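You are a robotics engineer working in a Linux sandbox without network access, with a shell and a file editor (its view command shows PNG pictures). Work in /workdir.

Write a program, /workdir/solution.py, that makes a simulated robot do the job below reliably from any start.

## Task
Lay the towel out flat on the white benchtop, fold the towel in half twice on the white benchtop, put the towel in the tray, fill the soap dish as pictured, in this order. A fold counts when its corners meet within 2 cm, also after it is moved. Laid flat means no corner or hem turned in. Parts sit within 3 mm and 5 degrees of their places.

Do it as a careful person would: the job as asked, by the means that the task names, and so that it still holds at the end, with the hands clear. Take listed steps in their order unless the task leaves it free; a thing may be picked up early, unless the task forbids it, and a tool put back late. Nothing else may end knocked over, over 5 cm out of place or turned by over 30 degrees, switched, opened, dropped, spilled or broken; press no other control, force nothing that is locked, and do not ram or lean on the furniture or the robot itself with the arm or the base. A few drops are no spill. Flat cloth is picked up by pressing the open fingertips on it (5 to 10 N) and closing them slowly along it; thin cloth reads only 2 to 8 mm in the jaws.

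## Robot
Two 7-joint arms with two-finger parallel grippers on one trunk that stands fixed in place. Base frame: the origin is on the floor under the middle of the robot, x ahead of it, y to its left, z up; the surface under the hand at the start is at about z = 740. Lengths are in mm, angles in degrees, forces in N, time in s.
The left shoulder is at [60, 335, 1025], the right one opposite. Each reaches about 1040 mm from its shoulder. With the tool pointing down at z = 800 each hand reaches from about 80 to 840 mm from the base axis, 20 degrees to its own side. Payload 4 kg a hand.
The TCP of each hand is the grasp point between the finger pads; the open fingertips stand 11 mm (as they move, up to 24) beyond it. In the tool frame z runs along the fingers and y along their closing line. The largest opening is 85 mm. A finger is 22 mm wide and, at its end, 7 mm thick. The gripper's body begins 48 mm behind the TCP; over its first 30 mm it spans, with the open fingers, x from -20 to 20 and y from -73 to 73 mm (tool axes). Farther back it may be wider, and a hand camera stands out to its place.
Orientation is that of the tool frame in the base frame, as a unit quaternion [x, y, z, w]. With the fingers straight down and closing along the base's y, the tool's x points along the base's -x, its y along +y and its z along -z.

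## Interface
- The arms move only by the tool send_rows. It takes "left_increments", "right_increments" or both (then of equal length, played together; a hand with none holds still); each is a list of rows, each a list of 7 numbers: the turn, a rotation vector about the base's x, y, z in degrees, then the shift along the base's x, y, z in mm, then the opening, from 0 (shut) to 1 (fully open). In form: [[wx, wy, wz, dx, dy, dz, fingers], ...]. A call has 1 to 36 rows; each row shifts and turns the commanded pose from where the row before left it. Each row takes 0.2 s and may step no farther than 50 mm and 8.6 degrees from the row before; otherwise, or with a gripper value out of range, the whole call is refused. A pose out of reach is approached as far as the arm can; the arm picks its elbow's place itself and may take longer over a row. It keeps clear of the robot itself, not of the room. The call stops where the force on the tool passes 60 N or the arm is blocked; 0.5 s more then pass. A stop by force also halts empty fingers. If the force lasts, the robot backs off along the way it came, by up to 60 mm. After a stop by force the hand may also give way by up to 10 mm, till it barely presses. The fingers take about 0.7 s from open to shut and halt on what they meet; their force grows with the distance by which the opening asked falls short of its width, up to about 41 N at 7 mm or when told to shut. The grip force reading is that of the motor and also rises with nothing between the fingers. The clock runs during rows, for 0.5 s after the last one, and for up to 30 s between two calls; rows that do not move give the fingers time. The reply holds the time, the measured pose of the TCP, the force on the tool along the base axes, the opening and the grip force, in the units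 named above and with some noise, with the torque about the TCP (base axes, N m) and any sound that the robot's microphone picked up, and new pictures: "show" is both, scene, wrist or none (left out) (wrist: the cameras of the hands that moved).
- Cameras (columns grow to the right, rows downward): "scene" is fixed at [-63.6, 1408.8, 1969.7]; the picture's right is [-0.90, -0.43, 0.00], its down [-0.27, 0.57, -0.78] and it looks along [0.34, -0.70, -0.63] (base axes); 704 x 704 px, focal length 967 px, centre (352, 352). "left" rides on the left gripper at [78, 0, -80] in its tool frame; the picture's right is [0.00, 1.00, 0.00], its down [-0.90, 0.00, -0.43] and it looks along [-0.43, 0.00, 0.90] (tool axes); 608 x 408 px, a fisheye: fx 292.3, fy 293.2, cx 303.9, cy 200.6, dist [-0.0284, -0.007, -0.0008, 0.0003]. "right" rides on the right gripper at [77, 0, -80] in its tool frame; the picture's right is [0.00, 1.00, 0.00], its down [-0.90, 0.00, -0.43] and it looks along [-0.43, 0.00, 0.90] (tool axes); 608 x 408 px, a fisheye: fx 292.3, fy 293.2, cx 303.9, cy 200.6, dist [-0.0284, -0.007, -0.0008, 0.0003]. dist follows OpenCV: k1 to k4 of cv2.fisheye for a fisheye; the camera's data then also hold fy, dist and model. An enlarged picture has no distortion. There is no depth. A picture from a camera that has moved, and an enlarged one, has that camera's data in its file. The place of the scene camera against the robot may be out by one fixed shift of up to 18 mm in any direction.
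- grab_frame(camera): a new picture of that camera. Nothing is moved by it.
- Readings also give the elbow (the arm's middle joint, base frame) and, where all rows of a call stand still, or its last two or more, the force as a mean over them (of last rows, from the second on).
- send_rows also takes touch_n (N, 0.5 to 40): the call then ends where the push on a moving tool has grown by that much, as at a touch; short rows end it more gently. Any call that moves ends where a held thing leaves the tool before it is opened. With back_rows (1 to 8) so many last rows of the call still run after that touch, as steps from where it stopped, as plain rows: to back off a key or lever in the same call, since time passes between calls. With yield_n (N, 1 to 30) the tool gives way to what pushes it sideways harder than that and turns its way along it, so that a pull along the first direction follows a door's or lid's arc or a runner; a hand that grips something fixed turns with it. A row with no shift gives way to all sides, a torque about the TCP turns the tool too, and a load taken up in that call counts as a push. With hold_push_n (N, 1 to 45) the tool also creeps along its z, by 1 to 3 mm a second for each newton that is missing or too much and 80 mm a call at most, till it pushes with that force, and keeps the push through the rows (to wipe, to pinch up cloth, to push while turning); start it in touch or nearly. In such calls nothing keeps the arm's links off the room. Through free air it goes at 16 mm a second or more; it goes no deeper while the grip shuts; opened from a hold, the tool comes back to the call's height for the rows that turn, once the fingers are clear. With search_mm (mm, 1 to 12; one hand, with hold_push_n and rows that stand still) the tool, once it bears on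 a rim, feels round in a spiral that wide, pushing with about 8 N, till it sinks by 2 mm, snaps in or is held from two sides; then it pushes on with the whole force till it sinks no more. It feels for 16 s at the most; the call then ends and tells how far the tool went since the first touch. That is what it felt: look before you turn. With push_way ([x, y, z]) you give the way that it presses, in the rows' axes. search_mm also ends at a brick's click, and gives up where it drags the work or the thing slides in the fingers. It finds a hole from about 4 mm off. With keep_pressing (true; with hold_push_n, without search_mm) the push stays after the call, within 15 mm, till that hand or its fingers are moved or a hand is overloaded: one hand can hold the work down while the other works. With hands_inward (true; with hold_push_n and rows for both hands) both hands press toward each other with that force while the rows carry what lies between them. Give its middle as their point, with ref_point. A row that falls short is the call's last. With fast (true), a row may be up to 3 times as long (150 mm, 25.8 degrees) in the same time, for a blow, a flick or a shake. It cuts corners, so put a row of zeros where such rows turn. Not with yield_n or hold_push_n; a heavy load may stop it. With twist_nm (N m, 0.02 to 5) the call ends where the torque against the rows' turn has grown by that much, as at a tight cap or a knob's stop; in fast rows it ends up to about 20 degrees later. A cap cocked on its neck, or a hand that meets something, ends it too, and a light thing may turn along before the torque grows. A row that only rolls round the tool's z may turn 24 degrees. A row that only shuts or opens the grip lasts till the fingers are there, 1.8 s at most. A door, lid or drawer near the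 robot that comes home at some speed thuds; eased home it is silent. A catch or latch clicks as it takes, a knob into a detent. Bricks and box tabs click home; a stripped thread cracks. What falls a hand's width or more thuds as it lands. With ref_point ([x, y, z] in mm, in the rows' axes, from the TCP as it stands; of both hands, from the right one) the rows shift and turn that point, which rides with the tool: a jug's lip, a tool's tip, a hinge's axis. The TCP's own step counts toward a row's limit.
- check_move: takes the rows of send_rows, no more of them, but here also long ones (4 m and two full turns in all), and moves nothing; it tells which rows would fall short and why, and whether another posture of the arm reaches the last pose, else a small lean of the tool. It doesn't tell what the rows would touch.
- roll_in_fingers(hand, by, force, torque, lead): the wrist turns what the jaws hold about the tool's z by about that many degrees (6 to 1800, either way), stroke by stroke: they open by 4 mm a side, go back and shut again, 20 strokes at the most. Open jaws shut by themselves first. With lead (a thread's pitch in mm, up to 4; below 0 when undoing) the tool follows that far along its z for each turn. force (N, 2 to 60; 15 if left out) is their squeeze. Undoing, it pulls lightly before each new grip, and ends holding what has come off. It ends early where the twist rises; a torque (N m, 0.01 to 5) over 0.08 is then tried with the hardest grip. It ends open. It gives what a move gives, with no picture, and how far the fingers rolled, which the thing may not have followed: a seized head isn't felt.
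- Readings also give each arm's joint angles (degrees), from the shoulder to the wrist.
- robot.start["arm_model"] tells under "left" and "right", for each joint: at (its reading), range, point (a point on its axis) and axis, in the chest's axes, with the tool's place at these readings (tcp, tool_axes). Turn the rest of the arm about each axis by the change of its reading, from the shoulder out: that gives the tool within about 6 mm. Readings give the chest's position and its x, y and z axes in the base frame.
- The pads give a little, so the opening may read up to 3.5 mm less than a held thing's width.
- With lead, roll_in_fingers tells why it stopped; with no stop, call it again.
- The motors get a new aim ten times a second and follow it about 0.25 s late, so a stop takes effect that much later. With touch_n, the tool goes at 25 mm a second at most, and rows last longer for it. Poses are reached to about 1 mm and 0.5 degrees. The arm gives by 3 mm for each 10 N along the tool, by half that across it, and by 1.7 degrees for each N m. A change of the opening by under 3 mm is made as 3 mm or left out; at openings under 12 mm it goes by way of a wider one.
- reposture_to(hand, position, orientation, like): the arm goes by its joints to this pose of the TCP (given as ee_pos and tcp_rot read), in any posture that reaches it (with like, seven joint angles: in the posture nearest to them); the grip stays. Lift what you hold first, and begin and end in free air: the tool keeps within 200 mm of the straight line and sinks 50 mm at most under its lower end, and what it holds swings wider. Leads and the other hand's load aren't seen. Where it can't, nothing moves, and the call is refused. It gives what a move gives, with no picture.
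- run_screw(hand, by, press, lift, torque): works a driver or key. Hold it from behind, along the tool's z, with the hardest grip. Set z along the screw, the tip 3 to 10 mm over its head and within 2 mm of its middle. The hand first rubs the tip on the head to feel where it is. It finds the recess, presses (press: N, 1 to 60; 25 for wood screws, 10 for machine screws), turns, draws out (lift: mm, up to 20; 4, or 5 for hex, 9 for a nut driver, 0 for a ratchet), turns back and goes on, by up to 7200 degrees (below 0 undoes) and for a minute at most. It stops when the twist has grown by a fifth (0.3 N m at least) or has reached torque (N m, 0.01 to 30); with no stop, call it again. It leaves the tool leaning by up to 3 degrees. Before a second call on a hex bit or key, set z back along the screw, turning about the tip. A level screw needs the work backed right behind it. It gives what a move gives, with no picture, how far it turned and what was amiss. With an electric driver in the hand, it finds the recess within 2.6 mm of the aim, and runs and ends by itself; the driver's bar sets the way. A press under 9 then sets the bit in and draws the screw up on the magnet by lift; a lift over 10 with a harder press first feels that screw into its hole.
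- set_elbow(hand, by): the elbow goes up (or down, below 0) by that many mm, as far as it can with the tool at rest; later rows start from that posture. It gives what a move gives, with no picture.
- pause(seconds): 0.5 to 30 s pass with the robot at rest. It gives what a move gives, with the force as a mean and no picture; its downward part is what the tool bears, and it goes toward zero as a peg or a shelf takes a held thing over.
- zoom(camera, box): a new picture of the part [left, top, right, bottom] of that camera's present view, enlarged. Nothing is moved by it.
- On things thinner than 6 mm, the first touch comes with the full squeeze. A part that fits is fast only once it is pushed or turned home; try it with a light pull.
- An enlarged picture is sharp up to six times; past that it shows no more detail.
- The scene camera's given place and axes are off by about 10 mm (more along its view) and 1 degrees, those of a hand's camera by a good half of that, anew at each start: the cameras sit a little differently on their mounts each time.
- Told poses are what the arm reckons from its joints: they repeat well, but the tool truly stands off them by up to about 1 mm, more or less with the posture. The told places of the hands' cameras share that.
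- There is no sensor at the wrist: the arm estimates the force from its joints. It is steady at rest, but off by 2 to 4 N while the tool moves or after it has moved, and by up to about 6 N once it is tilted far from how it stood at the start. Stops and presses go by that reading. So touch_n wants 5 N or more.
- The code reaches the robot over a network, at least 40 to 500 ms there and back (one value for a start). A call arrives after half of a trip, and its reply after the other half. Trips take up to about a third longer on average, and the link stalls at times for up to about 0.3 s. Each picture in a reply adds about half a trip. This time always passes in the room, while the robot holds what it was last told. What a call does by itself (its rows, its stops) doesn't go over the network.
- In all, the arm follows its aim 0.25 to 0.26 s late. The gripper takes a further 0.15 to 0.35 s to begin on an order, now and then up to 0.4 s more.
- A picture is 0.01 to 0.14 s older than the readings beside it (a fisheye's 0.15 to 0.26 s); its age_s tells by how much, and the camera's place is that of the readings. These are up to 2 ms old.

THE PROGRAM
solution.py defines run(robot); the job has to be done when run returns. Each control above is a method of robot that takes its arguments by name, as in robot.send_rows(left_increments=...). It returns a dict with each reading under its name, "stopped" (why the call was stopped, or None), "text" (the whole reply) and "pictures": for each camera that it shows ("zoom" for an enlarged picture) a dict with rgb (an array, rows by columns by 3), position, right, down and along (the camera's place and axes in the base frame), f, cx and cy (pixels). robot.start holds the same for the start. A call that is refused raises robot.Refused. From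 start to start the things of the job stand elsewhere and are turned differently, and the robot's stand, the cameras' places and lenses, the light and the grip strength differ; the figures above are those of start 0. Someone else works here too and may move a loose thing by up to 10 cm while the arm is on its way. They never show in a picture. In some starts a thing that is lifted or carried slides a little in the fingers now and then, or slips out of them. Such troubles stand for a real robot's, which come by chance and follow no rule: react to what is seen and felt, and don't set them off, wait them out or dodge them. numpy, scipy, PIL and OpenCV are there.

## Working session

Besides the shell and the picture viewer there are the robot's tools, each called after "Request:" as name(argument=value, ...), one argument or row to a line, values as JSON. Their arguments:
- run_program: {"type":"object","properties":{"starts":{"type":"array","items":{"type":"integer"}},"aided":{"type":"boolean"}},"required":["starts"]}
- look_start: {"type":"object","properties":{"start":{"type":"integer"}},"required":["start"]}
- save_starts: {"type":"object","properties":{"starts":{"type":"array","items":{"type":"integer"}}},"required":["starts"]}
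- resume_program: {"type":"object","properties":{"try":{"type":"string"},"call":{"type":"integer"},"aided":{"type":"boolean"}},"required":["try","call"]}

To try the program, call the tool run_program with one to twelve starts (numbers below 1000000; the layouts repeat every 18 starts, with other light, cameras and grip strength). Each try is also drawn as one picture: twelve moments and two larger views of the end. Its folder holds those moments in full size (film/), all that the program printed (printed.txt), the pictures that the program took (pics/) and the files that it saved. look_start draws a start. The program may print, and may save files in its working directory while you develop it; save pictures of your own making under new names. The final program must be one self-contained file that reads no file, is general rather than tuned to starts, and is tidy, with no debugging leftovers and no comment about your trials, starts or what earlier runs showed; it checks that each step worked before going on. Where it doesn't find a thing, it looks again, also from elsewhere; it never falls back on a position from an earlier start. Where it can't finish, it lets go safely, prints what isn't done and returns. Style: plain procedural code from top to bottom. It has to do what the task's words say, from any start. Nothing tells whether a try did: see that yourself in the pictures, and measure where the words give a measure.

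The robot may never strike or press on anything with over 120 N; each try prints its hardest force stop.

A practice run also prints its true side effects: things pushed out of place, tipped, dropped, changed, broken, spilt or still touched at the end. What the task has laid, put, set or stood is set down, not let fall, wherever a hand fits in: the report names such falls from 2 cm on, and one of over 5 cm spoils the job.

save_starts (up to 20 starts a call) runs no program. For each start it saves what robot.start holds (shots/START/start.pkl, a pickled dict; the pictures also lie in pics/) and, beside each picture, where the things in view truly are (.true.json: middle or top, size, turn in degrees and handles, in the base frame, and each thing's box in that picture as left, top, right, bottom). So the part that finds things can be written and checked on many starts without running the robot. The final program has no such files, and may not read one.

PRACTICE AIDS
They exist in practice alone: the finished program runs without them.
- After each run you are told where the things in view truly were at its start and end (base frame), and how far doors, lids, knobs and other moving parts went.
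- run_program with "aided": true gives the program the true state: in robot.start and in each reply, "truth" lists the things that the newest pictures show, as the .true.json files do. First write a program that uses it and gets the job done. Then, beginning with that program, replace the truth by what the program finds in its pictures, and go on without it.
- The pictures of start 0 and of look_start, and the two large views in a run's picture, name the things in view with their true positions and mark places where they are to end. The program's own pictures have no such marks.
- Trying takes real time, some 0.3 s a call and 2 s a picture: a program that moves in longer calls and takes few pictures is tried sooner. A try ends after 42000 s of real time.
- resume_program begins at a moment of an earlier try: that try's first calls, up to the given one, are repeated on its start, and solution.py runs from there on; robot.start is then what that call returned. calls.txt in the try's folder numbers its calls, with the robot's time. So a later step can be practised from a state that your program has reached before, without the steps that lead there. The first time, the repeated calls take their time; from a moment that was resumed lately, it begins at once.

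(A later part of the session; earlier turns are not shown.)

View /workdir/runs/061_start77/film.png

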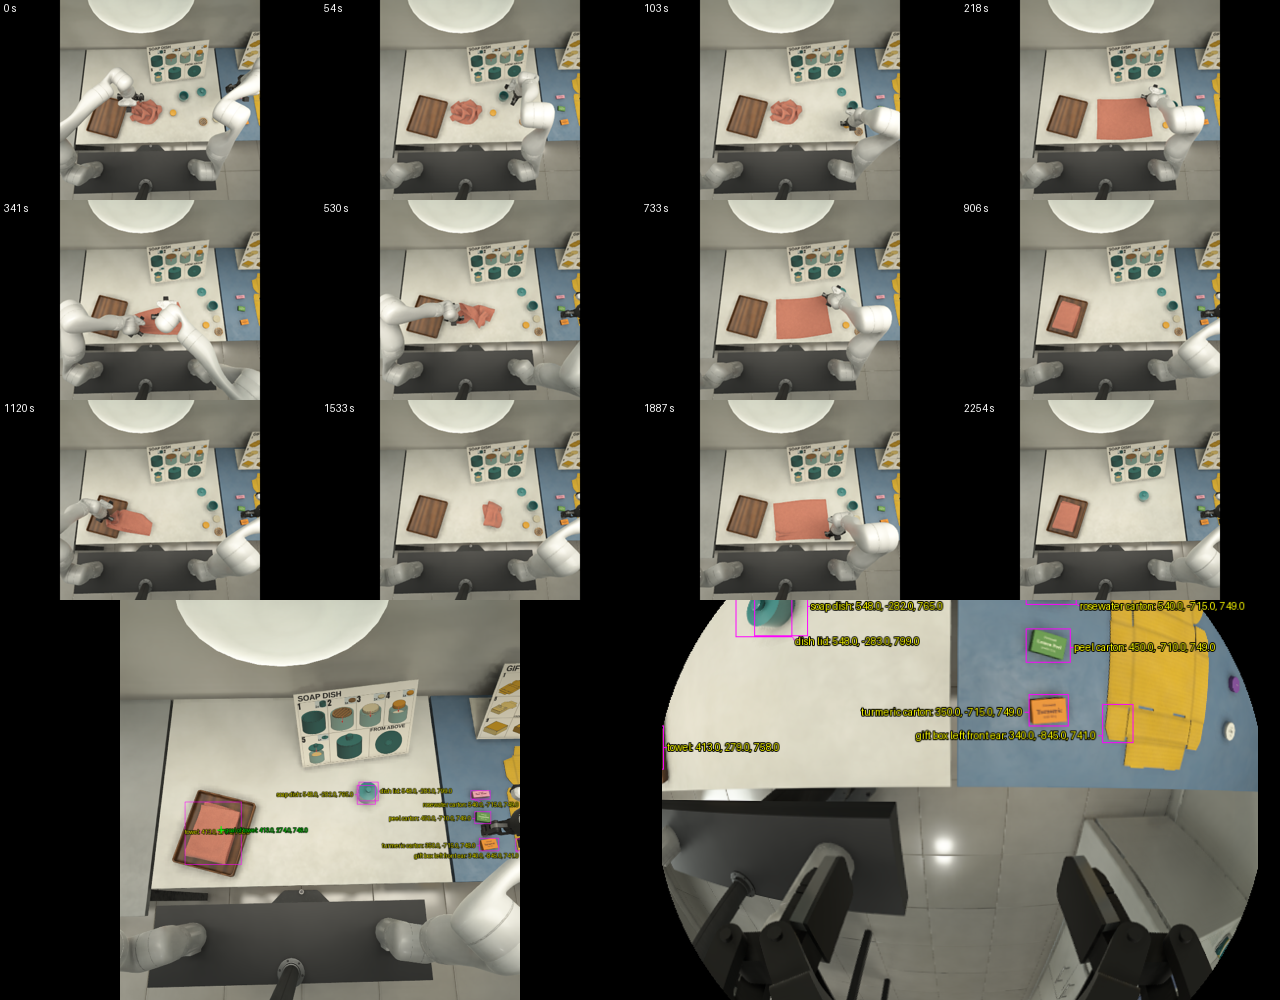

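```bash
cd /workdir && timeout 560 python dev/replay.py 061 2>&1 | cut -c1-400
```

```text
061_start72 77:26% 91:30% 106:46% 121:68% 140:91% 155:strip(163x398 h5) 165:strip(153x395 h4) 168:strip(154x396 h7 end+1 13/6) 171:strip(152x394 h3 end-1 3/2) 187:stack(152x205 h19) 190:stack(153x202 h26 m14.6) 198:stack(153x202 h23 m16.1) 201:stack(151x204 h21 m15.0) 204:18% 220:TRAY(160x214 h18 m24.6) 224:stack(170x213 h13) 242:28% 253:44% 267:53% 284:92% 298:strip(159x403 h6) 308:strip(152x400 
061_start73 79:28% 93:39% 108:45% 
   128:FLAT 143:strip(166x411 h10) 154:strip(161x411 h10) 157:strip(160x412 h14 end+1 21/15) 160:strip(160x411 h10) 172:39% 189:41% 201:51% 214:55% 
   228:FLAT 243:strip(162x412 h19) 252:strip(158x409 h23) 256:strip(158x410 h23 end+1 19/7) 259:strip(159x412 h23 end-1 8/4) 274:stack(159x200 h10) 277:stack(159x204 h14 m14.9) 284:stack(158x204 h14 m15.6) 288:stack(159x203 h12 m14.9) 291:stack(159x200 h9) 306:TRAY(163x203 h11 m18.0) 310:stack(179x205 h15) 326:stack(140x205 h4) 336:22% 347:18% 358:34% 371:49% 384:52% 398:88% 
   412:FLAT 426:strip(154x408 h18) 435:strip(156x408 h21) 438:strip(156x405 h21 end+1 14/2) 442:strip(157x412 h21 end-1 4/3) 456:stack(158x206 h9) 459:stack(158x206 h14 m10.3) 466:stack(158x206 h13 m9.8) 470:stack(158x206 h12 m8.5) 473:stack(158x205 h7) 487:TRAY(161x205 h15 m18.4)
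061_start74 90:27% 104:51% 118:54% 137:98% 
   154:FLAT 169:strip(159x408 h28) 179:strip(163x410 h29) 182:stripX(164x409 h31 end+1 15/2) 185:stripX(164x414 h31 end-1 4/3) 201:stack(172x207 h10) 204:stack(171x208 h15 m5.9) 212:stack(170x205 h15 m7.0) 215:stack(170x205 h14 m5.0) 218:stack(171x206 h6) 234:TRAY(176x211 h10 m18.6) 238:stackX(187x213 h7) 254:stackX(136x210 h6) 265:23% 281:22% 292:37% 305:49% 318:40% 332:76% 343:57% 356:56% 373:99
   612:FLAT 625:strip(168x410 h4) 634:strip(162x408 h4) 637:strip(160x406 h9 end+1 11/7) 640:strip(161x411 h4 end-1 5/4) 655:stack(157x211 h11) 658:stack(159x215 h15 m20.2) 665:stack(159x212 h18 m22.2) 668:stack(158x212 h16 m21.1) 678:22% 689:27% 699:25% 709:24% 720:25% 730:25% 741:70% 753:56% 
   766:FLAT 780:strip(158x412 h17) 789:strip(156x411 h19) 792:strip(157x413 h21 end+1 15/4) 795:strip(157x414 h21 end-1 3/1) 809:stack(163x210 h8) 812:stack(164x211 h13 m17.8) 819:stack(163x209 h14 m16.8) 822:stack(164x209 h14 m16.9) 825:stack(163x211 h8) 840:TRAY(167x215 h9 m11.7)
061_start75 93:27% 106:18% 118:35% 131:45% 150:30% 162:25% 175:36% 189:39% 202:54% 
   217:FLAT 231:strip(158x404 h21) 241:strip(156x400 h23) 244:strip(157x403 h24 end+1 11/5) 247:strip(156x398 h25 end-1 4/4) 263:stack(163x201 h7) 266:stack(161x201 h12 m8.6) 273:stack(161x201 h13 m7.6) 276:stack(161x201 h11 m8.0) 279:stack(163x199 h9) 295:TRAY(169x208 h12 m9.8)
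061_start76 81:27% 95:46% 110:44% 
   129:FLAT 145:strip(163x409 h8) 155:strip(157x408 h8) 158:strip(157x409 h12 end+1 16/3) 162:strip(156x407 h8 end-1 1/1) 178:stack(159x211 h4) 181:stack(158x213 h11 m10.0) 189:stack(158x212 h11 m9.0) 192:stack(158x212 h10 m9.0) 195:stack(161x210 h7) 211:TRAY(164x216 h7 m7.1)
061_start77 80:28% 94:56% 109:46% 
   129:FLAT 144:strip(169x416 h6) 155:strip(164x416 h7) 158:strip(161x411 h13 end+1 23/11) 161:strip(164x416 h8) 173:stripX(161x437 h4 end-1 3/1) 187:63% 201:59% 216:58% 230:41% 253:30% 266:53% 281:47% 296:61% 307:55% 319:56% 339:97% 352:strip(164x413 h5) 362:strip(160x412 h5) 365:strip(158x408 h9 end+1 13/5) 368:strip(159x417 h6 end-1 8/7) 383:stack(158x214 h14) 386:stack(161x215 h17 m15.5) 393:s
   802:FLAT 
   816:FLAT 829:strip(162x408 h11) 838:strip(157x408 h12) 841:strip(155x406 h14 end+1 15/4) 845:strip(156x409 h15 end-1 6/5) 859:stack(160x213 h12) 862:stack(161x212 h16 m15.8) 869:stack(160x211 h18 m16.5) 872:stack(160x211 h17 m14.6) 875:stack(159x213 h12) 889:TRAY(157x212 h15 m16.1)
061_start78 90:31% 103:41% 118:42% 
   137:FLAT 152:strip(158x409 h10) 163:strip(152x407 h13) 166:strip(152x403 h13 end+1 12/2) 169:strip(153x410 h14 end-1 3/3) 185:stack(158x205 h7) 188:stack(159x204 h10 m11.0) 196:stack(158x205 h11 m11.0) 199:stack(158x204 h10 m11.4) 202:stack(157x205 h5) 218:TRAY(162x214 h9 m10.3)
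061_start79 103:28% 116:46% 131:49% 
   150:FLAT 166:98% 
   182:FLAT 197:strip(168x413 h6) 207:strip(159x408 h6) 210:strip(158x404 h10 end+1 8/2) 213:strip(159x416 h4 end-1 1/1) 229:stack(155x212 h7) 232:stack(156x213 h13 m17.0) 239:stack(156x212 h15 m17.0) 243:stack(156x212 h14 m16.0) 261:TRAY(160x215 h15 m21.4) 284:21% 295:37% 308:43% 321:53% 338:93% 353:101% 367:stripX(158x420 h8) 376:strip(152x416 h12) 379:strip(151x416 h12 end+1 16/4) 382:strip(152
   727:FLAT 740:strip(166x410 h11) 749:strip(158x408 h16) 752:strip(158x406 h16 end+1 16/3) 755:strip(159x412 h15 end-1 4/3) 770:stack(161x212 h6) 773:stack(160x216 h10 m5.0) 780:stack(160x215 h11 m5.0) 783:stack(160x214 h10 m3.6) 800:TRAY(165x213 h8 m6.5)
061_start80 92:31% 105:41% 120:44% 134:36% 
   150:FLAT 165:strip(161x407 h18) 175:strip(156x401 h20) 178:strip(155x399 h19 end+1 19/4) 181:strip(155x402 h19) 193:41% 207:43% 220:43% 234:70% 248:57% 259:57% 272:56% 
   290:FLAT 304:strip(162x407 h9) 313:strip(152x404 h11) 316:strip(151x401 h14 end+1 21/2) 319:strip(152x405 h10) 330:48% 349:27% 370:20% 381:31% 394:42% 407:37% 419:49% 
   436:FLAT 450:strip(161x402 h15) 459:strip(156x399 h18) 462:strip(155x397 h17 end+1 14/7) 465:strip(156x400 h18 end-1 8/8) 480:stack(158x208 h7) 483:stack(155x212 h11 m10.8) 490:stack(158x210 h13 m12.1) 493:stack(155x211 h12 m12.1) 496:stack(158x208 h7) 511:TRAY(167x217 h11 m16.3)
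061_start81 103:29% 116:49% 145:53% 159:37% 
   174:FLAT 
   190:FLAT 
   206:FLAT 220:strip(166x412 h4) 230:strip(159x410 h5) 233:strip(159x409 h7 end+1 9/4) 236:strip(160x410 h6 end-1 8/5) 251:stack(161x211 h6) 255:stack(161x214 h12 m19.4) 262:stack(159x214 h14 m19.4) 265:stack(161x213 h12 m18.4) 284:TRAY(162x213 h9 m11.7)
061_start82 120:43% 134:53% 
   150:FLAT 165:strip(164x405 h4) 175:strip(157x403 h4) 178:strip(156x403 h8 end+1 8/2) 182:strip(156x402 h6 end-1 3/1) 197:stack(157x206 h11) 201:stack(157x210 h16 m19.2) 208:stack(157x210 h17 m20.0) 211:stack(157x209 h15 m19.2) 215:stack(156x207 h11) 230:TRAY(162x217 h13 m14.3)
061_start83 91:26% 105:32% 119:40% 139:91% 
   155:FLAT 170:strip(151x404 h10) 180:strip(150x403 h11) 183:strip(151x406 h12 end+1 16/7) 187:strip(151x401 h11 end-1 6/4) 202:stack(154x209 h14) 205:stack(158x206 h17 m15.7) 213:stack(156x206 h17 m16.3) 216:stack(157x205 h16 m16.6) 219:stack(156x210 h13) 235:TRAY(160x213 h13 m13.6)
```

```bash
cd /workdir && cat src/d_towel.py | sed -n 1,420p
```

```text
# ---------------------------------------------------------------- the towel

def work_middle():
    return vec(S['edge'] + 170, S['left end'] - 255)


def cloth_in(view, low):
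    """Where a plan view shows the towel. In deep shade the tray's floor takes on its hue, but is far darker."""
    view = cv2.GaussianBlur(view, (0, 0), 1.0)
    cloth, glow = cloth_mask(view), view[..., 0] + 0.3 * view[..., 2]
    floor = filled(tray_outline(), low, cloth.shape) & (glow < np.median(np.r_[0, glow[cloth]]) - 0.32)
    return cloth & (floor == 0)


def see_towel(place=None, hand='right'):
    """The towel's outline, its tips and its bounding rectangle."""
    clear_view(hand)
    place = work_middle() if place is None else place
    low, high = vec(S['edge'] - 40, place[1] - 440), vec(S['edge'] + 520, place[1] + 520)
    for height in (320, 450):
        pictures = look_down(place, height, hand)
        whole, near = (plan_view(picture, low, high, 4, 1.0) for picture in pictures)
        view = np.where(np.isnan(near), whole, near)
        outline = biggest_outline(cloth_in(view, low), low, 1.0)
        if outline is not None and cv2.contourArea(outline) > 8000:
            edges = np.hypot(*slopes(view, 1.2))
            S['towel'], S['picture'] = outline, pictures[0]
            return dict(fit_rectangle(outline), outline=outline, corners=find_corners(outline, edges[..., 2], low),
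                        edges=edges.max(-1), light=np.nan_to_num(view[..., 2]), low=low)
    raise GiveUp('the towel is not to be seen')


def holds_cloth(hand):
    return S['asked'][hand] == 0 and width_of(hand) > 0.9


def check_holds(hands):
    for hand in hands:
        if not holds_cloth(hand):
            raise Mishap(f'the {hand} hand does not hold the towel')


def pinch(spots, height, leans=None):
    """Press open fingertips on the cloth and close them. A spot is (place, yaw, opening, slide while closing)."""
    other = {hand: next((spots[h][0] for h in spots if h != hand), None) for hand in spots}
    level = leans is None
    leans = leans or {hand: lean_at(hand, spots[hand][0], other[hand]) for hand in spots}
    goals = {hand: (vec(*place, height), yaw, leans[hand], width, level)
             for hand, (place, yaw, width, _) in spots.items()}
    if len(spots) == 2 and length(other['left'] - other['right']) < 170:
        travel({hand: (tip + vec(0, 70 * SIDE[hand], 60), *rest) for hand, (tip, *rest) in goals.items()}, clear=90)
        move({hand: [(*hand_pose(hand, *goal), None)] for hand, goal in goals.items()}, step=30)
    else:
        travel(goals, clear=90)
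    for hand in spots:
        for _ in range(3):
            shift([hand], vec(0, 0, -4 - tip_of(hand)[2]), step=5, touch_n=6)
            if tip_of(hand)[2] < 22:
                break
    shut = {hand: [(pose(hand)[0] + vec(*spots[hand][3], 0), None, 0)] for hand in spots}
    if move(shut, rows=7, rest=2, hold_push_n=12, push_way=DOWN):
        grip(spots, 0, rows=2, rest=2)
    check_holds(spots)


def corner_spot(hand, corner, way, later_turn=0.0, deeper=0.0):
    """How to pinch a corner with the fingers closing along the hem that runs the given way."""
    hem = max(corner['legs'], key=lambda leg: leg @ way)
    inward = across(hem) * np.sign(across(hem) @ corner['inward'])
    width = PINCH + deeper
    place = corner['point'] + hem * (6 + width / 2) + inward * (INSET + deeper / 2)
    return place, yaw_to_close(hand, place, hem, later_turn), width, hem * (width / 2 - 3)


def carry(stations, step=45.0, **options):
    """Take held cloth through stations, each a dict of hand: (tip, yaw)."""
    paths = {hand: [] for hand in stations[0]}
    for station in stations:
        for hand, (tip, yaw) in station.items():
            other = next((station[h][0] for h in station if h != hand), None)
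            paths[hand].append((*hand_pose(hand, tip, yaw, lean_at(hand, tip, other)), None))
    stopped = move(paths, step, **options)
    check_holds(paths)
    return stopped


def release(hands, outward=0):
    """Open and rise. With outward, the hands part as they open, which smooths out what they had gathered."""
    slide = PINCH / 2 * outward
    move({hand: [(pose(hand)[0] + [0, SIDE[hand] * slide, 0], None, PINCH + 4)] for hand in hands},
         rows=5, rest=1)
    shift(hands, vec(0, 0, 50), step=20)


def clear_view(looking):
    """The hand that is not looking goes out of the way, unless it holds the towel."""
    for hand in HANDS:
        if hand != looking and not holds_cloth(hand) and length(tip_of(hand) - parked(hand)[0]) > 50:
            travel({hand: parked(hand)})


def laying_curve(hang, drag, last):
    """The path that keeps hanging cloth taut as it lands: how far the grip is from its goal, and how high."""
    curve = [(hang + drag, hang + 5)]
    for share in (0.03, 0.1, 0.2, 0.35, 0.5, 0.7):
        pull, hanging = 0.8 * share * hang, (1 - share) * hang
        ahead = share * hang + pull * np.arcsinh(hanging / pull)
        height = np.hypot(hanging, pull) - pull
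        curve.append((hang - ahead + drag * height / hang, max(height, last + 8)))
    return curve + [(0, last)]


def draw_flat(holds, way, hang, drag, last=7.0):
    """Lower hanging cloth while drawing it along way. A hold is a hand's last place and its yaw."""
    def station(back, height):
        return {hand: (vec(*(place - way * back), height), yaw) for hand, (place, yaw) in holds.items()}

    carry([station(hang + drag + 15, hang + 55), station(hang + drag + 15, hang + 30)], 35)
    carry([station(*point) for point in laying_curve(hang, drag, last)], 30)


def farthest_tip(towel, place):
    return max(towel['corners'], key=lambda corner: length(corner['point'] - place) + 25 * corner['sure'])


def draw_out(corner, deeper):
    """Hang the towel from the left hand and draw it out, so that its lowest corner lies bare. The hand holds on."""
    travel({'right': parked('right')})
    sideways = across(corner['point'] - SHOULDER['left'][:2])
    hem = max(corner['legs'], key=lambda leg: abs(leg @ sideways))
    pinch({'left': corner_spot('left', corner, hem, deeper=deeper)}, 65)
    start, yaw, middle = tip_of('left'), yaw_of('left'), work_middle()
    carry([{'left': (start + [0, 0, 60], yaw)}, {'left': (vec(*(start[:2] + middle) / 2, 260), yaw)},
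           {'left': (vec(*middle, 500), 150)}])
    draw_flat({'left': (vec(middle[0], S['left end'] + 130), 150)}, vec(0, 1), DIAGONAL - 30, 85, last=42)


def lay_by_two(hang, way, widest, top):
    """Hang the towel from both hands, pull it taut between them, and draw it out along way."""
    left, right = tip_of('left')[:2], tip_of('right')[:2]
    start, bearing = (left + right) / 2, heading(left - right)
    turn = wrap(90 - bearing)
    yaws = {hand: yaw_of(hand) for hand in HANDS}
    slack = min(length(left - right), widest - 40) - 15

    def holds(middle, share, apart):
        return {hand: (middle + SIDE[hand] * apart / 2 * along(bearing + turn * share), yaws[hand] + turn * share)
                for hand in HANDS}

    def station(middle, height, share):
        return {hand: (vec(*place, height), yaw) for hand, (place, yaw) in holds(middle, share, slack).items()}

    carry([station(start, 60, 0), station((start + work_middle()) / 2, top / 2, 0)]
          + [station(work_middle(), top, share) for share in np.linspace(0, 1, 2 + int(abs(turn) / 30))])
    taut = shift(['right'], vec(0, slack - widest, 0), step=5, touch_n=6)
    span = length(tip_of('left') - tip_of('right')) - (14 if taut else 0)
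    end = vec(S['edge'] + (300 if way[0] > 0 else 317 - hang), work_middle()[1])
    draw_flat(holds(end, 1, span), way, hang, 100 if way[0] > 0 else 35)
    return span


def spread(corners, places):
    """Pinch these ends of a long hem (the left hand may hold its end already) and lay the towel out from it."""
    hem = unit(places['left'] - places['right'])
    turn = wrap(90 - heading(hem))
    surest = max(corners.values(), key=lambda corner: corner['sure'])
    way = vec(np.sign(across(hem) @ surest['inward']), 0)
    top = SHORT + 40 if len(corners) == 2 and min(c['sure'] for c in corners.values()) > 0.3 else 440
    pinch({hand: corner_spot(hand, corner, -SIDE[hand] * hem, turn) for hand, corner in corners.items()}, 25)
    lay_by_two(SHORT - INSET, way, LONG - 45, top)
    S['drawn'], S['let go'] = way[0], tip_of('left')[:2]
    release(HANDS, 1)


def untangle(towel, misses):
    """Find a corner, then the one opposite, then one next to them, and lay the towel out by a long hem."""
    tips = [corner for corner in towel['corners'] if within_grasp(corner)]
    near = [corner for corner in tips if length(corner['point'] - SHOULDER['left'][:2]) < 830] or tips
    tail = max(near, key=lambda corner: corner['sure'] + 0.0005 * corner['point'][1]
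               - 0.4 * (length(corner['point'] - S['let go']) < 80))
    deeper = min(8 * misses, 24)
    if is_stack(towel):
        tail = max(tips, key=lambda corner: corner['point'] @ S['loose'])
        deeper = max(deeper, 16)
    for _ in range(3):
        if holds_cloth('left'):
            release(['left'])
        draw_out(tail, deeper)
        held, deeper = tip_of('left')[:2], min(8 * misses, 24)
        tail = farthest_tip(see_towel(), held)
        if not within_grasp(tail) or length(tail['point'] - held) < 200:
            draw_back()
            return
        if length(tail['point'] - held) > 385:
            break
    pinch({'right': corner_spot('right', tail, unit(held - tail['point']))}, 25)
    lay_by_two(240, vec(-1, 0), DIAGONAL - 48, 380)
    held, other = tip_of('left')[:2], tip_of('right')[:2]
    release(['right'])
    towel = see_towel()
    tips = [corner for corner in towel['corners'] if corner['sure'] > 0.25 and corner['point'][0] > held[0] + 110]

    def hem_end(corner):
        return max((held, other), key=lambda end: length(end - corner['point']))

    apex = max(tips, key=lambda c: edge_share(towel, c['point'], hem_end(c)) + 0.2 * c['sure'], default=None)
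    if apex and hem_end(apex) is held:
        spread({'right': apex}, {'left': held, 'right': apex['point']})
        return
    S['let go'] = held
    release(['left'])
    if apex:
        tail = min(towel['corners'], key=lambda c: length(c['point'] - other + (0, 30)) - 130 * c['sure'])
        spread({'left': apex, 'right': tail}, {'left': apex['point'], 'right': tail['point']})


def four_corners(towel):
    """The tips nearest to the corners of the bounding rectangle, in turn round it, starting along a long side."""
    u, v = towel['way'] * towel['size'][1] / 2, across(towel['way']) * towel['size'][0] / 2
    return [min(towel['corners'], key=lambda corner: length(corner['point'] - towel['middle'] - place))
            for place in (u + v, v - u, -u - v, u - v)]


def is_flat(towel):
    corners = four_corners(towel)
    sides = [length(a['point'] - b['point']) for a, b in zip(corners, corners[1:] + corners[:1])]
    return (cv2.contourArea(towel['outline']) > 0.935 * SHORT * LONG and all(c['square'] for c in corners)
            and all(0.92 * full < side < full + 8 for side, full in zip(sides, (LONG, SHORT) * 2)))


def within_grasp(corner):
    """Whether a corner lies on the bare bench, with room for the fingers beside the tray."""
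    return (S['edge'] + 2 < corner['point'][0] < S['edge'] + 370
            and depth_in(tray_outline(), corner['point'] + 30 * corner['inward']) < -45)


def best_hem(towel):
    """The two bare corners that most surely end a long hem, by hand, or None. The hem held last is second best."""
    corners = [corner for corner in towel['corners'] if within_grasp(corner)]
    hems = []
    for a in corners:
        for b in corners:
            hem = a['point'] - b['point']
            straight = min(max(leg @ unit(hem) * sign for leg in c['legs']) for c, sign in ((a, -1), (b, 1)))
            if hem[1] > 0 and straight > 0.93 and LONG - 45 < length(hem) < LONG + 6:
                fresh = (a['inward'][0] + b['inward'][0]) * S['drawn'] > 0
                bare = min(edge_share(towel, a['point'], b['point']), edge_share(towel, b['point'], a['point']))
                hems.append((min(a['sure'], b['sure']) * bare ** 3 * (2.5 if fresh else 1), {'left': a, 'right': b}))
    merit, hem = max(hems, key=lambda hem: hem[0], default=(0, None))
    return hem if merit > 0.2 and cv2.contourArea(towel['outline']) > 0.65 * SHORT * LONG else None


def draw_back():
    """Lift what the left hand holds clear of the tray, lay it down in the working place and let go."""
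    place, yaw = tip_of('left')[:2], yaw_of('left')
    travel({'right': parked('right')})
    carry([{'left': (vec(*place, 240), yaw)}, {'left': (vec(*(work_middle() + (0, 100)), 400), 180)}], 30)
    draw_flat({'left': (work_middle() - (0, 80), 180)}, vec(0, -1), 300, 0, last=25)
    S['let go'] = tip_of('left')[:2]
    release(['left'])


def fetch_towel(towel):
    """Take the towel by its middle, well away from the tray's walls, to the working place."""
    def room(point):
        from_walls = abs(depth_in(tray_outline(), point))
        return min(depth_in(towel['outline'], point), from_walls - 25, point[0] - S['edge'] - 20)

    place = max((towel['middle'] + (dx, dy) for dx in range(-150, 151, 10) for dy in range(-150, 151, 10)), key=room)
    travel({'right': parked('right')})
    pinch({'left': (place, 180, 60, vec(0, 0))}, 65)
    draw_back()


def put_towel_down():
    """After a mishap: whichever hands still hold the towel lay it on the bench and let go."""
    holding = [hand for hand in ('right', 'left') if holds_cloth(hand)]
    for hand in ('right', 'left'):
        if hand not in holding:
            grip([hand], 50, rows=2)
            unwind(hand)
    if holding:
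        middle = np.mean([tip_of(hand) for hand in holding], axis=0)
        if middle[2] > 30 or middle[1] > S['left end']:
            shift(holding, vec(0, 0, max(0, 120 - middle[2])), step=30, touch_n=25)
            shift(holding, vec(*(work_middle() - middle[:2]), 0), step=30, touch_n=25)
            shift(holding, vec(0, 0, 30 - min(tip_of(hand)[2] for hand in holding)), step=30, touch_n=25)
        with suppress(Mishap):
            release(holding)
    for hand in holding:
        unwind(hand)


# ---------------------------------------------------------------- folding

def drop_hem(hands, way, opening):
    """Let a pinched hem unroll along way: the hind fingers stay where they are while the jaws open."""
    move({hand: [(pose(hand)[0] + vec(*way * (opening - width_of(hand)) / 2, 3), None, opening)] for hand in hands},
         rows=6, rest=1)
    shift(hands, vec(*way * 6, 55), step=12)


def turn_over(starts, goals, way, yaws, depth, leans=None):
    """Pinch a hem so deep with both hands, and turn it over along way until the hands are at their goals.

    The hind fingers scoop the hem from the bench.
    With leans it is a double hem, which the left hand takes at the crease.
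    """
    scoop = {'left': 0 if leans else 7, 'right': 7}
    widths = {hand: depth - 4 + scoop[hand] for hand in HANDS}
    pinch({hand: (starts[hand] + way * (depth - width / 2), yaws[hand], width, way * (width / 2 - 4))
           for hand, width in widths.items()}, 20, leans and {hand: leans[hand] - way * scoop[hand] for hand in HANDS})
    starts = {hand: tip_of(hand)[:2] for hand in HANDS}
    top = 0.45 * length(goals['left'] - starts['left']) + 10

    def station(hand, share, height):
        lean = leans[hand] + way * LEAD[hand] * share if leans else vec(0, 0)
        place = starts[hand] + (goals[hand] - starts[hand]) * share
        return (*hand_pose(hand, vec(*place, height), yaws[hand], lean, level=not leans), None)

    rise, fall = ((0.04, 40), (0.25, 0.8 * top), (0.5, top)), ((0.75, 0.7 * top), (0.95, 38), (1, 18))
    for arc, step in ((rise, 25), (fall, 20)):
        move({hand: [station(hand, *point) for point in arc] for hand in HANDS}, step)
        check_holds(HANDS)


def lies_square(towel):
    """Whether the flat towel lies with its long hems along the bench's front, and with room round them."""
    depths = [corner['point'][0] - S['edge'] for corner in four_corners(towel)]
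    return abs(towel['way'][0]) < 0.26 and 0 < min(depths) and max(depths) < 350


def fold_lengthwise(towel):
    """Turn the near hem over onto the far one."""
    corners = sorted((corner['point'] for corner in four_corners(towel)), key=lambda point: point[0])
    near, far = (sorted(pair, key=lambda point: point[1]) for pair in (corners[:2], corners[2:]))
    hem, far_hem = unit(near[1] - near[0]), unit(far[1] - far[0])
    way = -across(far_hem)
    half, far_half = length(near[1] - near[0]) / 2 - 18, max(length(far[1] - far[0]), LONG - 8) / 2 - 24.5
    starts = {hand: np.mean(near, 0) + hem * SIDE[hand] * half for hand in HANDS}
    goals = {hand: np.mean(far, 0) + far_hem * (SIDE[hand] * far_half - SHEAR) - way * SHORT_OF['first'][hand]
             for hand in HANDS}
    turn_over(starts, goals, way, {hand: yaw_to_close(hand, starts[hand], way) for hand in HANDS}, 28)
    grip(HANDS, 34, rows=5, rest=1)
    move({hand: [(pose(hand)[0] - pose(hand)[1].apply([0, 0, 60]), None, None)] for hand in HANDS}, 12)
    move({hand: [(pose(hand)[0] + vec(-40, 40 * SIDE[hand], 50), None, None)] for hand in HANDS})


def folding_room(middle, leans):
    """By how much both arms, leaning so, reach a strip that lies here, and the left wrist clears the right shoulder."""
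    margins = []
    for hand in HANDS:
        for y, lead in ((175, 0), (-190, LEAD[hand])):
            fingers = Rotation.from_rotvec([lead, leans[hand], 0], degrees=True).apply(DOWN)
            position = vec(*(middle + (-53 * SIDE[hand], y)), BENCH + 10) - 25 * fingers
            margins.append(reach_margin(hand, position, fingers))
            if hand == 'left':
                margins.append(length((position - 310 * fingers - SHOULDER['right'])[:2]) - 215)
    return min(margins)


def folding_leans(middle):
    """How far each wrist leans away from the robot for the second fold. They lean apart to make room for each other."""
    choices = [{'right': far, 'left': far - apart} for apart in (34, 26) for far in (6, 10, 3, 0, -3, 14, 18)]
    return max(choices, key=lambda leans: min(folding_room(middle, leans), 12))


def folding_place():
    """Where the strip is to lie: near the front edge and the tray, as far as both arms have room there."""
    def merit(place):
        leans = folding_leans(place)
        return min(folding_room(place, leans), 12) - abs(leans['right'] - 6) / 4 - abs(leans['left'] + 28) / 4

    nearest = vec(S['edge'] + 92, S['left end'] - 220)
    return max((nearest + (dx, -dy) for dy in range(0, 100, 10) for dx in range(0, 79, 13)), key=merit)


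def press_on(spots):
    """Set open fingertips on the folded towel. A spot is (place, yaw, opening)."""
    travel({hand: (vec(*place, 40), yaw, lean_at(hand, place), width, True)
            for hand, (place, yaw, width) in spots.items()}, clear=75)
    for hand in spots:
        if not shift([hand], vec(0, 0, -44), step=5, touch_n=6):
            raise Mishap(f'the {hand} hand feels nothing under it')


def slide_towel(places, goals, way, turn=0.0):
    """Press on the towel at places, with the fingers open along way, and slide it over the bench."""
    press_on({hand: (place, yaw_to_close(hand, place, way), 70) for hand, place in places.items()})
    spin = Rotation.from_euler('z', turn, degrees=True)
    move({hand: [(pose(hand)[0] + vec(*(goals[hand] - place), 0), spin * pose(hand)[1], None)]
          for hand, place in places.items()}, step=12, hold_push_n=5, push_way=DOWN)
    with suppress(Mishap):  # Cloth that bulged between the fingers may stop the call as it falls back.
        shift(places, vec(0, 0, 80), step=20)


def slide_strip(towel):
    way = towel['way'] * np.sign(towel['way'][1])
    slide_towel({hand: towel['middle'] + SIDE[hand] * way * 140 for hand in HANDS},
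                {hand: folding_place() + (0, SIDE[hand] * 140) for hand in HANDS}, way, 90 - heading(way))


def line_end(towel, start, way):
    """Where a line from a point on the towel leaves its outline."""
    points = start + np.arange(0, 420.0)[:, None] * way
    return ([start] + [point for point in points if depth_in(towel['outline'], point) > 0])[-1]


def fold_across(towel):
    """Turn the strip's left end over onto its right end: the right hand at the loose hems, the left at the crease."""
    way = -towel['way'] * np.sign(towel['way'][1])

    def end(hand, lengthwise):
        outward = -SIDE[hand] * across(way)
        return line_end(towel, line_end(towel, towel['middle'] + lengthwise * 165, outward) - outward * 22, lengthwise)

    leans = folding_leans(towel['middle'])
    S['loose'] = unit(way + across(way))
```

```bash
cd /workdir && timeout 560 python dev/replay.py 061 72 74 77 79 2>&1 | sed -E 's/strip(X?)\([^)]*\)/strip\1/g' | fold -w 220
```

```text
061_start72 77:26% 91:30% 106:46% 121:68% 140:91% 155:strip 165:strip 168:strip 171:strip 187:stack(152x205 h19) 190:stack(153x202 h26 m14.6) 198:stack(153x202 h23 m16.1) 201:stack(151x204 h21 m15.0) 204:18% 220:TRAY(160
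x214 h18 m24.6) 224:stack(170x213 h13) 242:28% 253:44% 267:53% 284:92% 298:strip 308:strip 311:strip 314:strip 329:stack(152x204 h9) 332:stack(154x201 h15 m17.5) 339:stack(153x201 h18 m18.1) 342:stack(153x201 h15 m16.3) 
346:18% 363:TRAY(159x210 h10 m12.3)
061_start74 90:27% 104:51% 118:54% 137:98% 
   154:FLAT 169:strip 179:strip 182:stripX 185:stripX 201:stack(172x207 h10) 204:stack(171x208 h15 m5.9) 212:stack(170x205 h15 m7.0) 215:stack(170x205 h14 m5.0) 218:stack(171x206 h6) 234:TRAY(176x211 h10 m18.6) 238:stack
X(187x213 h7) 254:stackX(136x210 h6) 265:23% 281:22% 292:37% 305:49% 318:40% 332:76% 343:57% 356:56% 373:99% 387:strip 396:strip 399:strip 402:strip 417:stack(171x203 h11) 420:stack(170x204 h12 m12.7) 427:stack(170x204 h
12 m14.9) 430:stack(169x202 h11 m11.4) 433:stack(170x203 h9) 448:TRAY(172x217 h12 m25.0) 452:stackX(184x216 h10) 467:stack(140x209 h8) 478:32% 497:19% 507:stackX(183x218 h49) 518:26% 528:45% 547:40% 558:stripX 570:38% 58
3:42% 595:61% 
   612:FLAT 625:strip 634:strip 637:strip 640:strip 655:stack(157x211 h11) 658:stack(159x215 h15 m20.2) 665:stack(159x212 h18 m22.2) 668:stack(158x212 h16 m21.1) 678:22% 689:27% 699:25% 709:24% 720:25% 730:25% 741:70% 75
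3:56% 
   766:FLAT 780:strip 789:strip 792:strip 795:strip 809:stack(163x210 h8) 812:stack(164x211 h13 m17.8) 819:stack(163x209 h14 m16.8) 822:stack(164x209 h14 m16.9) 825:stack(163x211 h8) 840:TRAY(167x215 h9 m11.7)
061_start77 80:28% 94:56% 109:46% 
   129:FLAT 144:strip 155:strip 158:strip 161:strip 173:stripX 187:63% 201:59% 216:58% 230:41% 253:30% 266:53% 281:47% 296:61% 307:55% 319:56% 339:97% 352:strip 362:strip 365:strip 368:strip 383:stack(158x214 h14) 386:st
ack(161x215 h17 m15.5) 393:stack(160x213 h19 m16.0) 396:stack(161x213 h18 m15.1) 399:stack(158x213 h13) 414:TRAY(157x212 h17 m17.0) 418:stackX(184x221 h16) 433:stack(149x210 h7) 444:16% 454:18% 465:31% 476:23% 486:45% 49
9:42% 511:50% 524:49% 537:80% 548:52% 560:57% 577:99% 590:strip 599:strip 603:strip 606:strip 620:stack(161x205 h10) 623:stack(161x206 h16 m4.9) 630:stack(161x205 h18 m6.0) 633:stack(161x204 h17 m4.0) 636:stack(161x203 h
8) 652:stack(180x222 h12) 666:20% 677:22% 687:19% 698:stripX 710:44% 722:41% 735:51% 748:62% 758:54% 771:43% 787:85% 
   802:FLAT 
   816:FLAT 829:strip 838:strip 841:strip 845:strip 859:stack(160x213 h12) 862:stack(161x212 h16 m15.8) 869:stack(160x211 h18 m16.5) 872:stack(160x211 h17 m14.6) 875:stack(159x213 h12) 889:TRAY(157x212 h15 m16.1)
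061_start79 103:28% 116:46% 131:49% 
   150:FLAT 166:98% 
   182:FLAT 197:strip 207:strip 210:strip 213:strip 229:stack(155x212 h7) 232:stack(156x213 h13 m17.0) 239:stack(156x212 h15 m17.0) 243:stack(156x212 h14 m16.0) 261:TRAY(160x215 h15 m21.4) 284:21% 295:37% 308:43% 321:53%
 338:93% 353:101% 367:stripX 376:strip 379:strip 382:strip 397:stack(160x214 h7) 400:stack(160x221 h12 m8.9) 408:stack(160x220 h14 m18.8) 411:stack(161x219 h14 m16.2) 428:stack(158x220 h12) 438:25% 451:47% 464:52% 481:60
% 491:43% 504:57% 520:89% 535:96% 549:99% 563:stripX 572:stripX 575:strip 578:stripX 593:stack(160x215 h9) 596:stack(161x221 h17 m18.1) 603:stack(161x221 h19 m21.1) 606:stack(161x221 h16 m19.4) 625:stack(160x223 h15 m20.
6) 635:24% 646:27% 656:44% 669:52% 681:40% 687:46% 698:54% 710:56% 
   727:FLAT 740:strip 749:strip 752:strip 755:strip 770:stack(161x212 h6) 773:stack(160x216 h10 m5.0) 780:stack(160x215 h11 m5.0) 783:stack(160x214 h10 m3.6) 800:TRAY(165x213 h8 m6.5)
```

```bash
cd /workdir && sed -n '420,$p' src/d_towel.py; cat src/e_run.py
```

```text
    S['loose'] = unit(way + across(way))
    turn_over({hand: end(hand, -way) for hand in HANDS},
              {hand: end(hand, way) - way * SHORT_OF['second'][hand] + across(way) * OUTWARD for hand in HANDS},
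              way, {hand: 270 + heading(way) for hand in HANDS}, 48,
              {hand: across(way) * leans[hand] for hand in HANDS})
    drop_hem(HANDS, way, 52)
    away = {hand: vec(*(-60 * way - 20 * SIDE[hand] * across(way)), 30) for hand in HANDS}
    move({hand: [(pose(hand)[0] + away[hand], None, None)] for hand in HANDS})


# ---------------------------------------------------------------- the tray

def loading_place():
    """Where the twice folded towel is to lie for the left hand to take it."""
    return vec(S['edge'] + 100, S['left end'] - 130)


def corner_toward(towel, way):
    """The folded towel's corner that lies this way from its middle, and the ways of its long and short side there."""
    u, v = (side * np.sign(side @ way) for side in (towel['way'], across(towel['way'])))
    return towel['middle'] + u * towel['size'][1] / 2 + v * towel['size'][0] / 2, u, v


def corners_meet(towel, way, within=MEET, aside=MEET):
    """Whether the layers at one corner are seen to end within so far of each other, and so far crosswise."""
    corner, u, v = corner_toward(towel, way)
    ends = layer_ends(towel, corner, u, v)
    return max(length(a - b) for a in ends for b in ends) < within and np.ptp(ends @ v) < aside


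def ends_meet(towel):
    """Look straight down on each end of the strip: whether the two corners there meet."""
    return all(corners_meet(see_towel(corner_toward(towel, way)[0]), way, within, STAGGER)
               for way, within in ((vec(1, 1), MEET), (vec(1, -1), STAGGER + 2)))


def tray_in_picture():
    return find_tray(S['picture'], S['tray'][0] - 300, S['tray'][0] + 300) or S['tray']


def see_tray():
    """Look at the tray, and at the towel in or beside it."""
    towel = see_towel(S['tray'][0] - (60, 180))
    S['tray'] = tray_in_picture()
    return towel


def see_work():
    """Look at the towel. The working place lies beside the tray: where that has been moved, room is made anew."""
    towel = see_tray() if S['towel at'] == 'tray' else see_towel()
    if length(tray_in_picture()[0] - S['tray'][0]) > 25:
        see_tray()
    if abs(tray_outline()[:, 1].min() - S['left end']) > 20:
        S['left end'] = float(tray_outline()[:, 1].min())
        find_parts()
        make_room()
    S['towel at'] = 'bench'
    return towel


def scoop_stack(hind, outward, yaw, lean):
    """One finger holds the folded towel down at hind; the other slides over the bench and curls up all four hems."""
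    def station(width):
        slant = min(20, np.degrees(np.arcsin(13 / (width + 7))))
        turn = hand_pose('left', vec(*hind, 0), yaw, lean + outward * slant)[1]
        axes = turn.as_matrix()
        drop = (width / 2 + 7) * abs(axes[2, 1]) + 11 * abs(axes[2, 0])
        return vec(*(hind + outward * width / 2), BENCH + drop) - axes[:, 2] * finger_reach(width), turn

    travel({'right': parked('right')})
    wide = SCOOP + 4
    travel({'left': (vec(*(hind + outward * wide / 2), 50), yaw, lean + outward * 10, wide, False)}, clear=75)
    position, turn = station(wide)
    move({'left': [(position + [0, 0, 22], turn, None)]}, 15)
    shift(['left'], vec(0, 0, -27), step=5, touch_n=6)
    sunk = vec(0, 0, pose('left')[0][2] - position[2])
    path = []
    for width in np.linspace(wide, 0, 16)[1:]:
        position, turn = station(max(width, 14))
        path.append((position + sunk, turn, width))
    if move({'left': path}, rest=2, hold_push_n=12, push_way=DOWN):
        grip(['left'], 0, rows=3, rest=2)
    check_holds(['left'])


def put_in_tray(towel, thinnest):
    """Take the towel by the middle of its open hems and draw it into the tray.

    Tells whether the jaws, reading thinnest or more, held all its layers until it lay there.
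    """
    corner, way, crosswise = corner_toward(towel, S['loose'])
    see_tray()
    middle, bearing = S['tray']
    turn = wrap(bearing - heading(way))
    hind = corner - SCOOP * way - 68 * crosswise
    yaw = yaw_to_close('left', hind, way, turn)
    scoop_stack(hind, way, yaw, -crosswise * np.interp(length(hind - SHOULDER['left'][:2]), (570, 660), (0, 18)))
    place = tip_of('left')[:2]

    def station(place, height, share=0.0):
        return (*hand_pose('left', vec(*place, height), yaw + turn * share, -8 * share * along(bearing)), None)

    move({'left': [station(place, 30), station(place - way * 35, 90)]}, 15)
    thickness = width_of('left')
    if thickness < thinnest:
        move({'left': [station(place - way * 5, 50), station(place + way * 10, 24)]}, 15)
        drop_hem(['left'], way, SCOOP + 8)
        return False
    learn_white(photo(None, 'left'), corner + 70 * way - 45, corner + 70 * way + 45)
    S['towel at'] = 'tray'
    u, v = (along(heading(side) + turn) for side in (way, crosswise))
    end = middle + (99 - SCOOP) * u + 10 * v
    start = end - u * 150
    move({'left': [station(place - way * 80, 150), station(place - way * 100, 225),
                   station((place - way * 100 + start) / 2, 230, 0.5), station(start, 225, 1)]}, 25)
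    check_holds(['left'])
    move({'left': [station(end - u * back, height + 12, 1) for back, height in laying_curve(206 - SCOOP, 8, 19)]}, 20)
    lost = thickness - width_of('left')
    drop_hem(['left'], u, SCOOP + 8)
    S['loose'] = unit(u + v)
    return lost < 2.2


def is_neat(towel, shortest, longest, stagger):
    """Whether the towel is a well filled rectangle with sides between these, and no hem further in than stagger."""
    return (np.all(shortest < towel['size']) and np.all(towel['size'] < longest) and hem_depth(towel) < stagger
            and cv2.contourArea(towel['outline']) > 0.8 * np.prod(towel['size']))


def is_strip(towel):
    return is_neat(towel, (144, 385), (174, 420), 31)


def is_stack(towel):
    return is_neat(towel, (140, 170), (182, 226), 34)


def clear_of_tray(towel):
    tray = tray_outline()
    return max(depth_in(tray, point) for point in towel['outline'][::10]) < 0


def lies_folded_in_tray(within):
    towel = see_towel(S['tray'][0] + 60 * S['loose'], 'left')
    middle, bearing = tray_in_picture()
    reach = np.abs((towel['outline'] - middle) @ np.c_[along(bearing), across(along(bearing))]).max(0)
    return np.all(reach < (138, 113)) and is_stack(towel) and corners_meet(towel, S['loose'], within)


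def put_towel_away():
    """Look at the towel and do the step that it is ready for. A step that went wrong leads back to laying it flat."""
    folds, misses = 0, 0
    spare = 3.0  # Lower layers may lie hidden, so what is seen and felt must at first be better than asked.
    for _ in range(ROUNDS):
        try:
            if misses:
                put_towel_down()
            towel = see_work()
            if misses >= 3:
                folds = 0
            if folds == 2 and is_stack(towel):
                towel = see_towel(corner_toward(towel, S['loose'])[0])
                if not corners_meet(towel, S['loose']):
                    folds = 0
            if not any(within_grasp(corner) for corner in towel['corners']):
                folds = 0
                fetch_towel(towel)
            elif folds == 2 and is_stack(towel) and clear_of_tray(towel):
                if length(towel['middle'] - loading_place()) > 45:
                    slide_towel({'right': towel['middle']}, {'right': loading_place()}, towel['way'])
                elif put_in_tray(towel, FOUR_LAYERS + spare / 2) and lies_folded_in_tray(MEET - spare):
                    return
                else:
                    folds, spare = 0, spare / 2
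            elif folds >= 1 and is_strip(towel):
                if abs(towel['way'][0]) > 0.15 or length(towel['middle'] - folding_place()) > 25:
                    slide_strip(towel)
                elif ends_meet(towel):
                    folds = 2
                    fold_across(towel)
                else:
                    folds = 0
            elif is_flat(towel) and lies_square(towel) and misses < 3:
                folds = 1
                fold_lengthwise(towel)
            else:
                folds = 0
                hem = best_hem(towel)
                if hem:
                    spread(hem, {hand: corner['point'] for hand, corner in hem.items()})
                else:
                    untangle(towel, misses)
            misses = 0
        except Mishap:
            misses += 1
    raise GiveUp('the towel is not folded and in the tray')


# ---------------------------------------------------------------- the job

def get_ready():
    take_posture('left', parked('left'))
    take_posture('right', (vec(450, -200, 400), 180, vec(-13, 0), 85, False))
    survey()
    find_parts()
    calibrate()
    survey()
    S['left end'] = float(tray_outline()[:, 1].min())
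    find_parts()
    S['dish home'] = S['parts']['dish']


def stand_clear():
    """Set down whatever is still held and take the hands away."""
    try:
        if S['held']:
            empty_hand()
        if any(holds_cloth(hand) for hand in HANDS):
            put_towel_down()
        travel({hand: parked(hand) for hand in HANDS})
    except (Mishap, S['robot'].Refused) as trouble:
        print('The hands could not be taken clear:', trouble)


def run(robot):
    S.clear()
    S.update({'robot': robot, 'reply': robot.start, 'asked': {hand: 85.0 for hand in HANDS},
              'mount': {hand: np.zeros(6) for hand in HANDS}, 'white': {hand: np.zeros(2) for hand in HANDS},
              'edge': 1000.0, 'parts': {}, 'fitted': [], 'held': None, 'towel at': 'bench',
              'drawn': -1, 'let go': vec(0, 0), 'loose': vec(1, -1)})
    to_do = ['towel', *FILLING]
    try:
        get_ready()
        make_room()
        put_towel_away()
        to_do.remove('towel')
        put_dish_back()
        for name in FILLING:
            fit_part(name)
            if name == 'soap':
                centre_soap()
            to_do.remove(name)
    except (GiveUp, Mishap, robot.Refused) as trouble:
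        print(f"Stopped: {trouble}. Not in place: {', '.join(to_do)}.")
    stand_clear()
```

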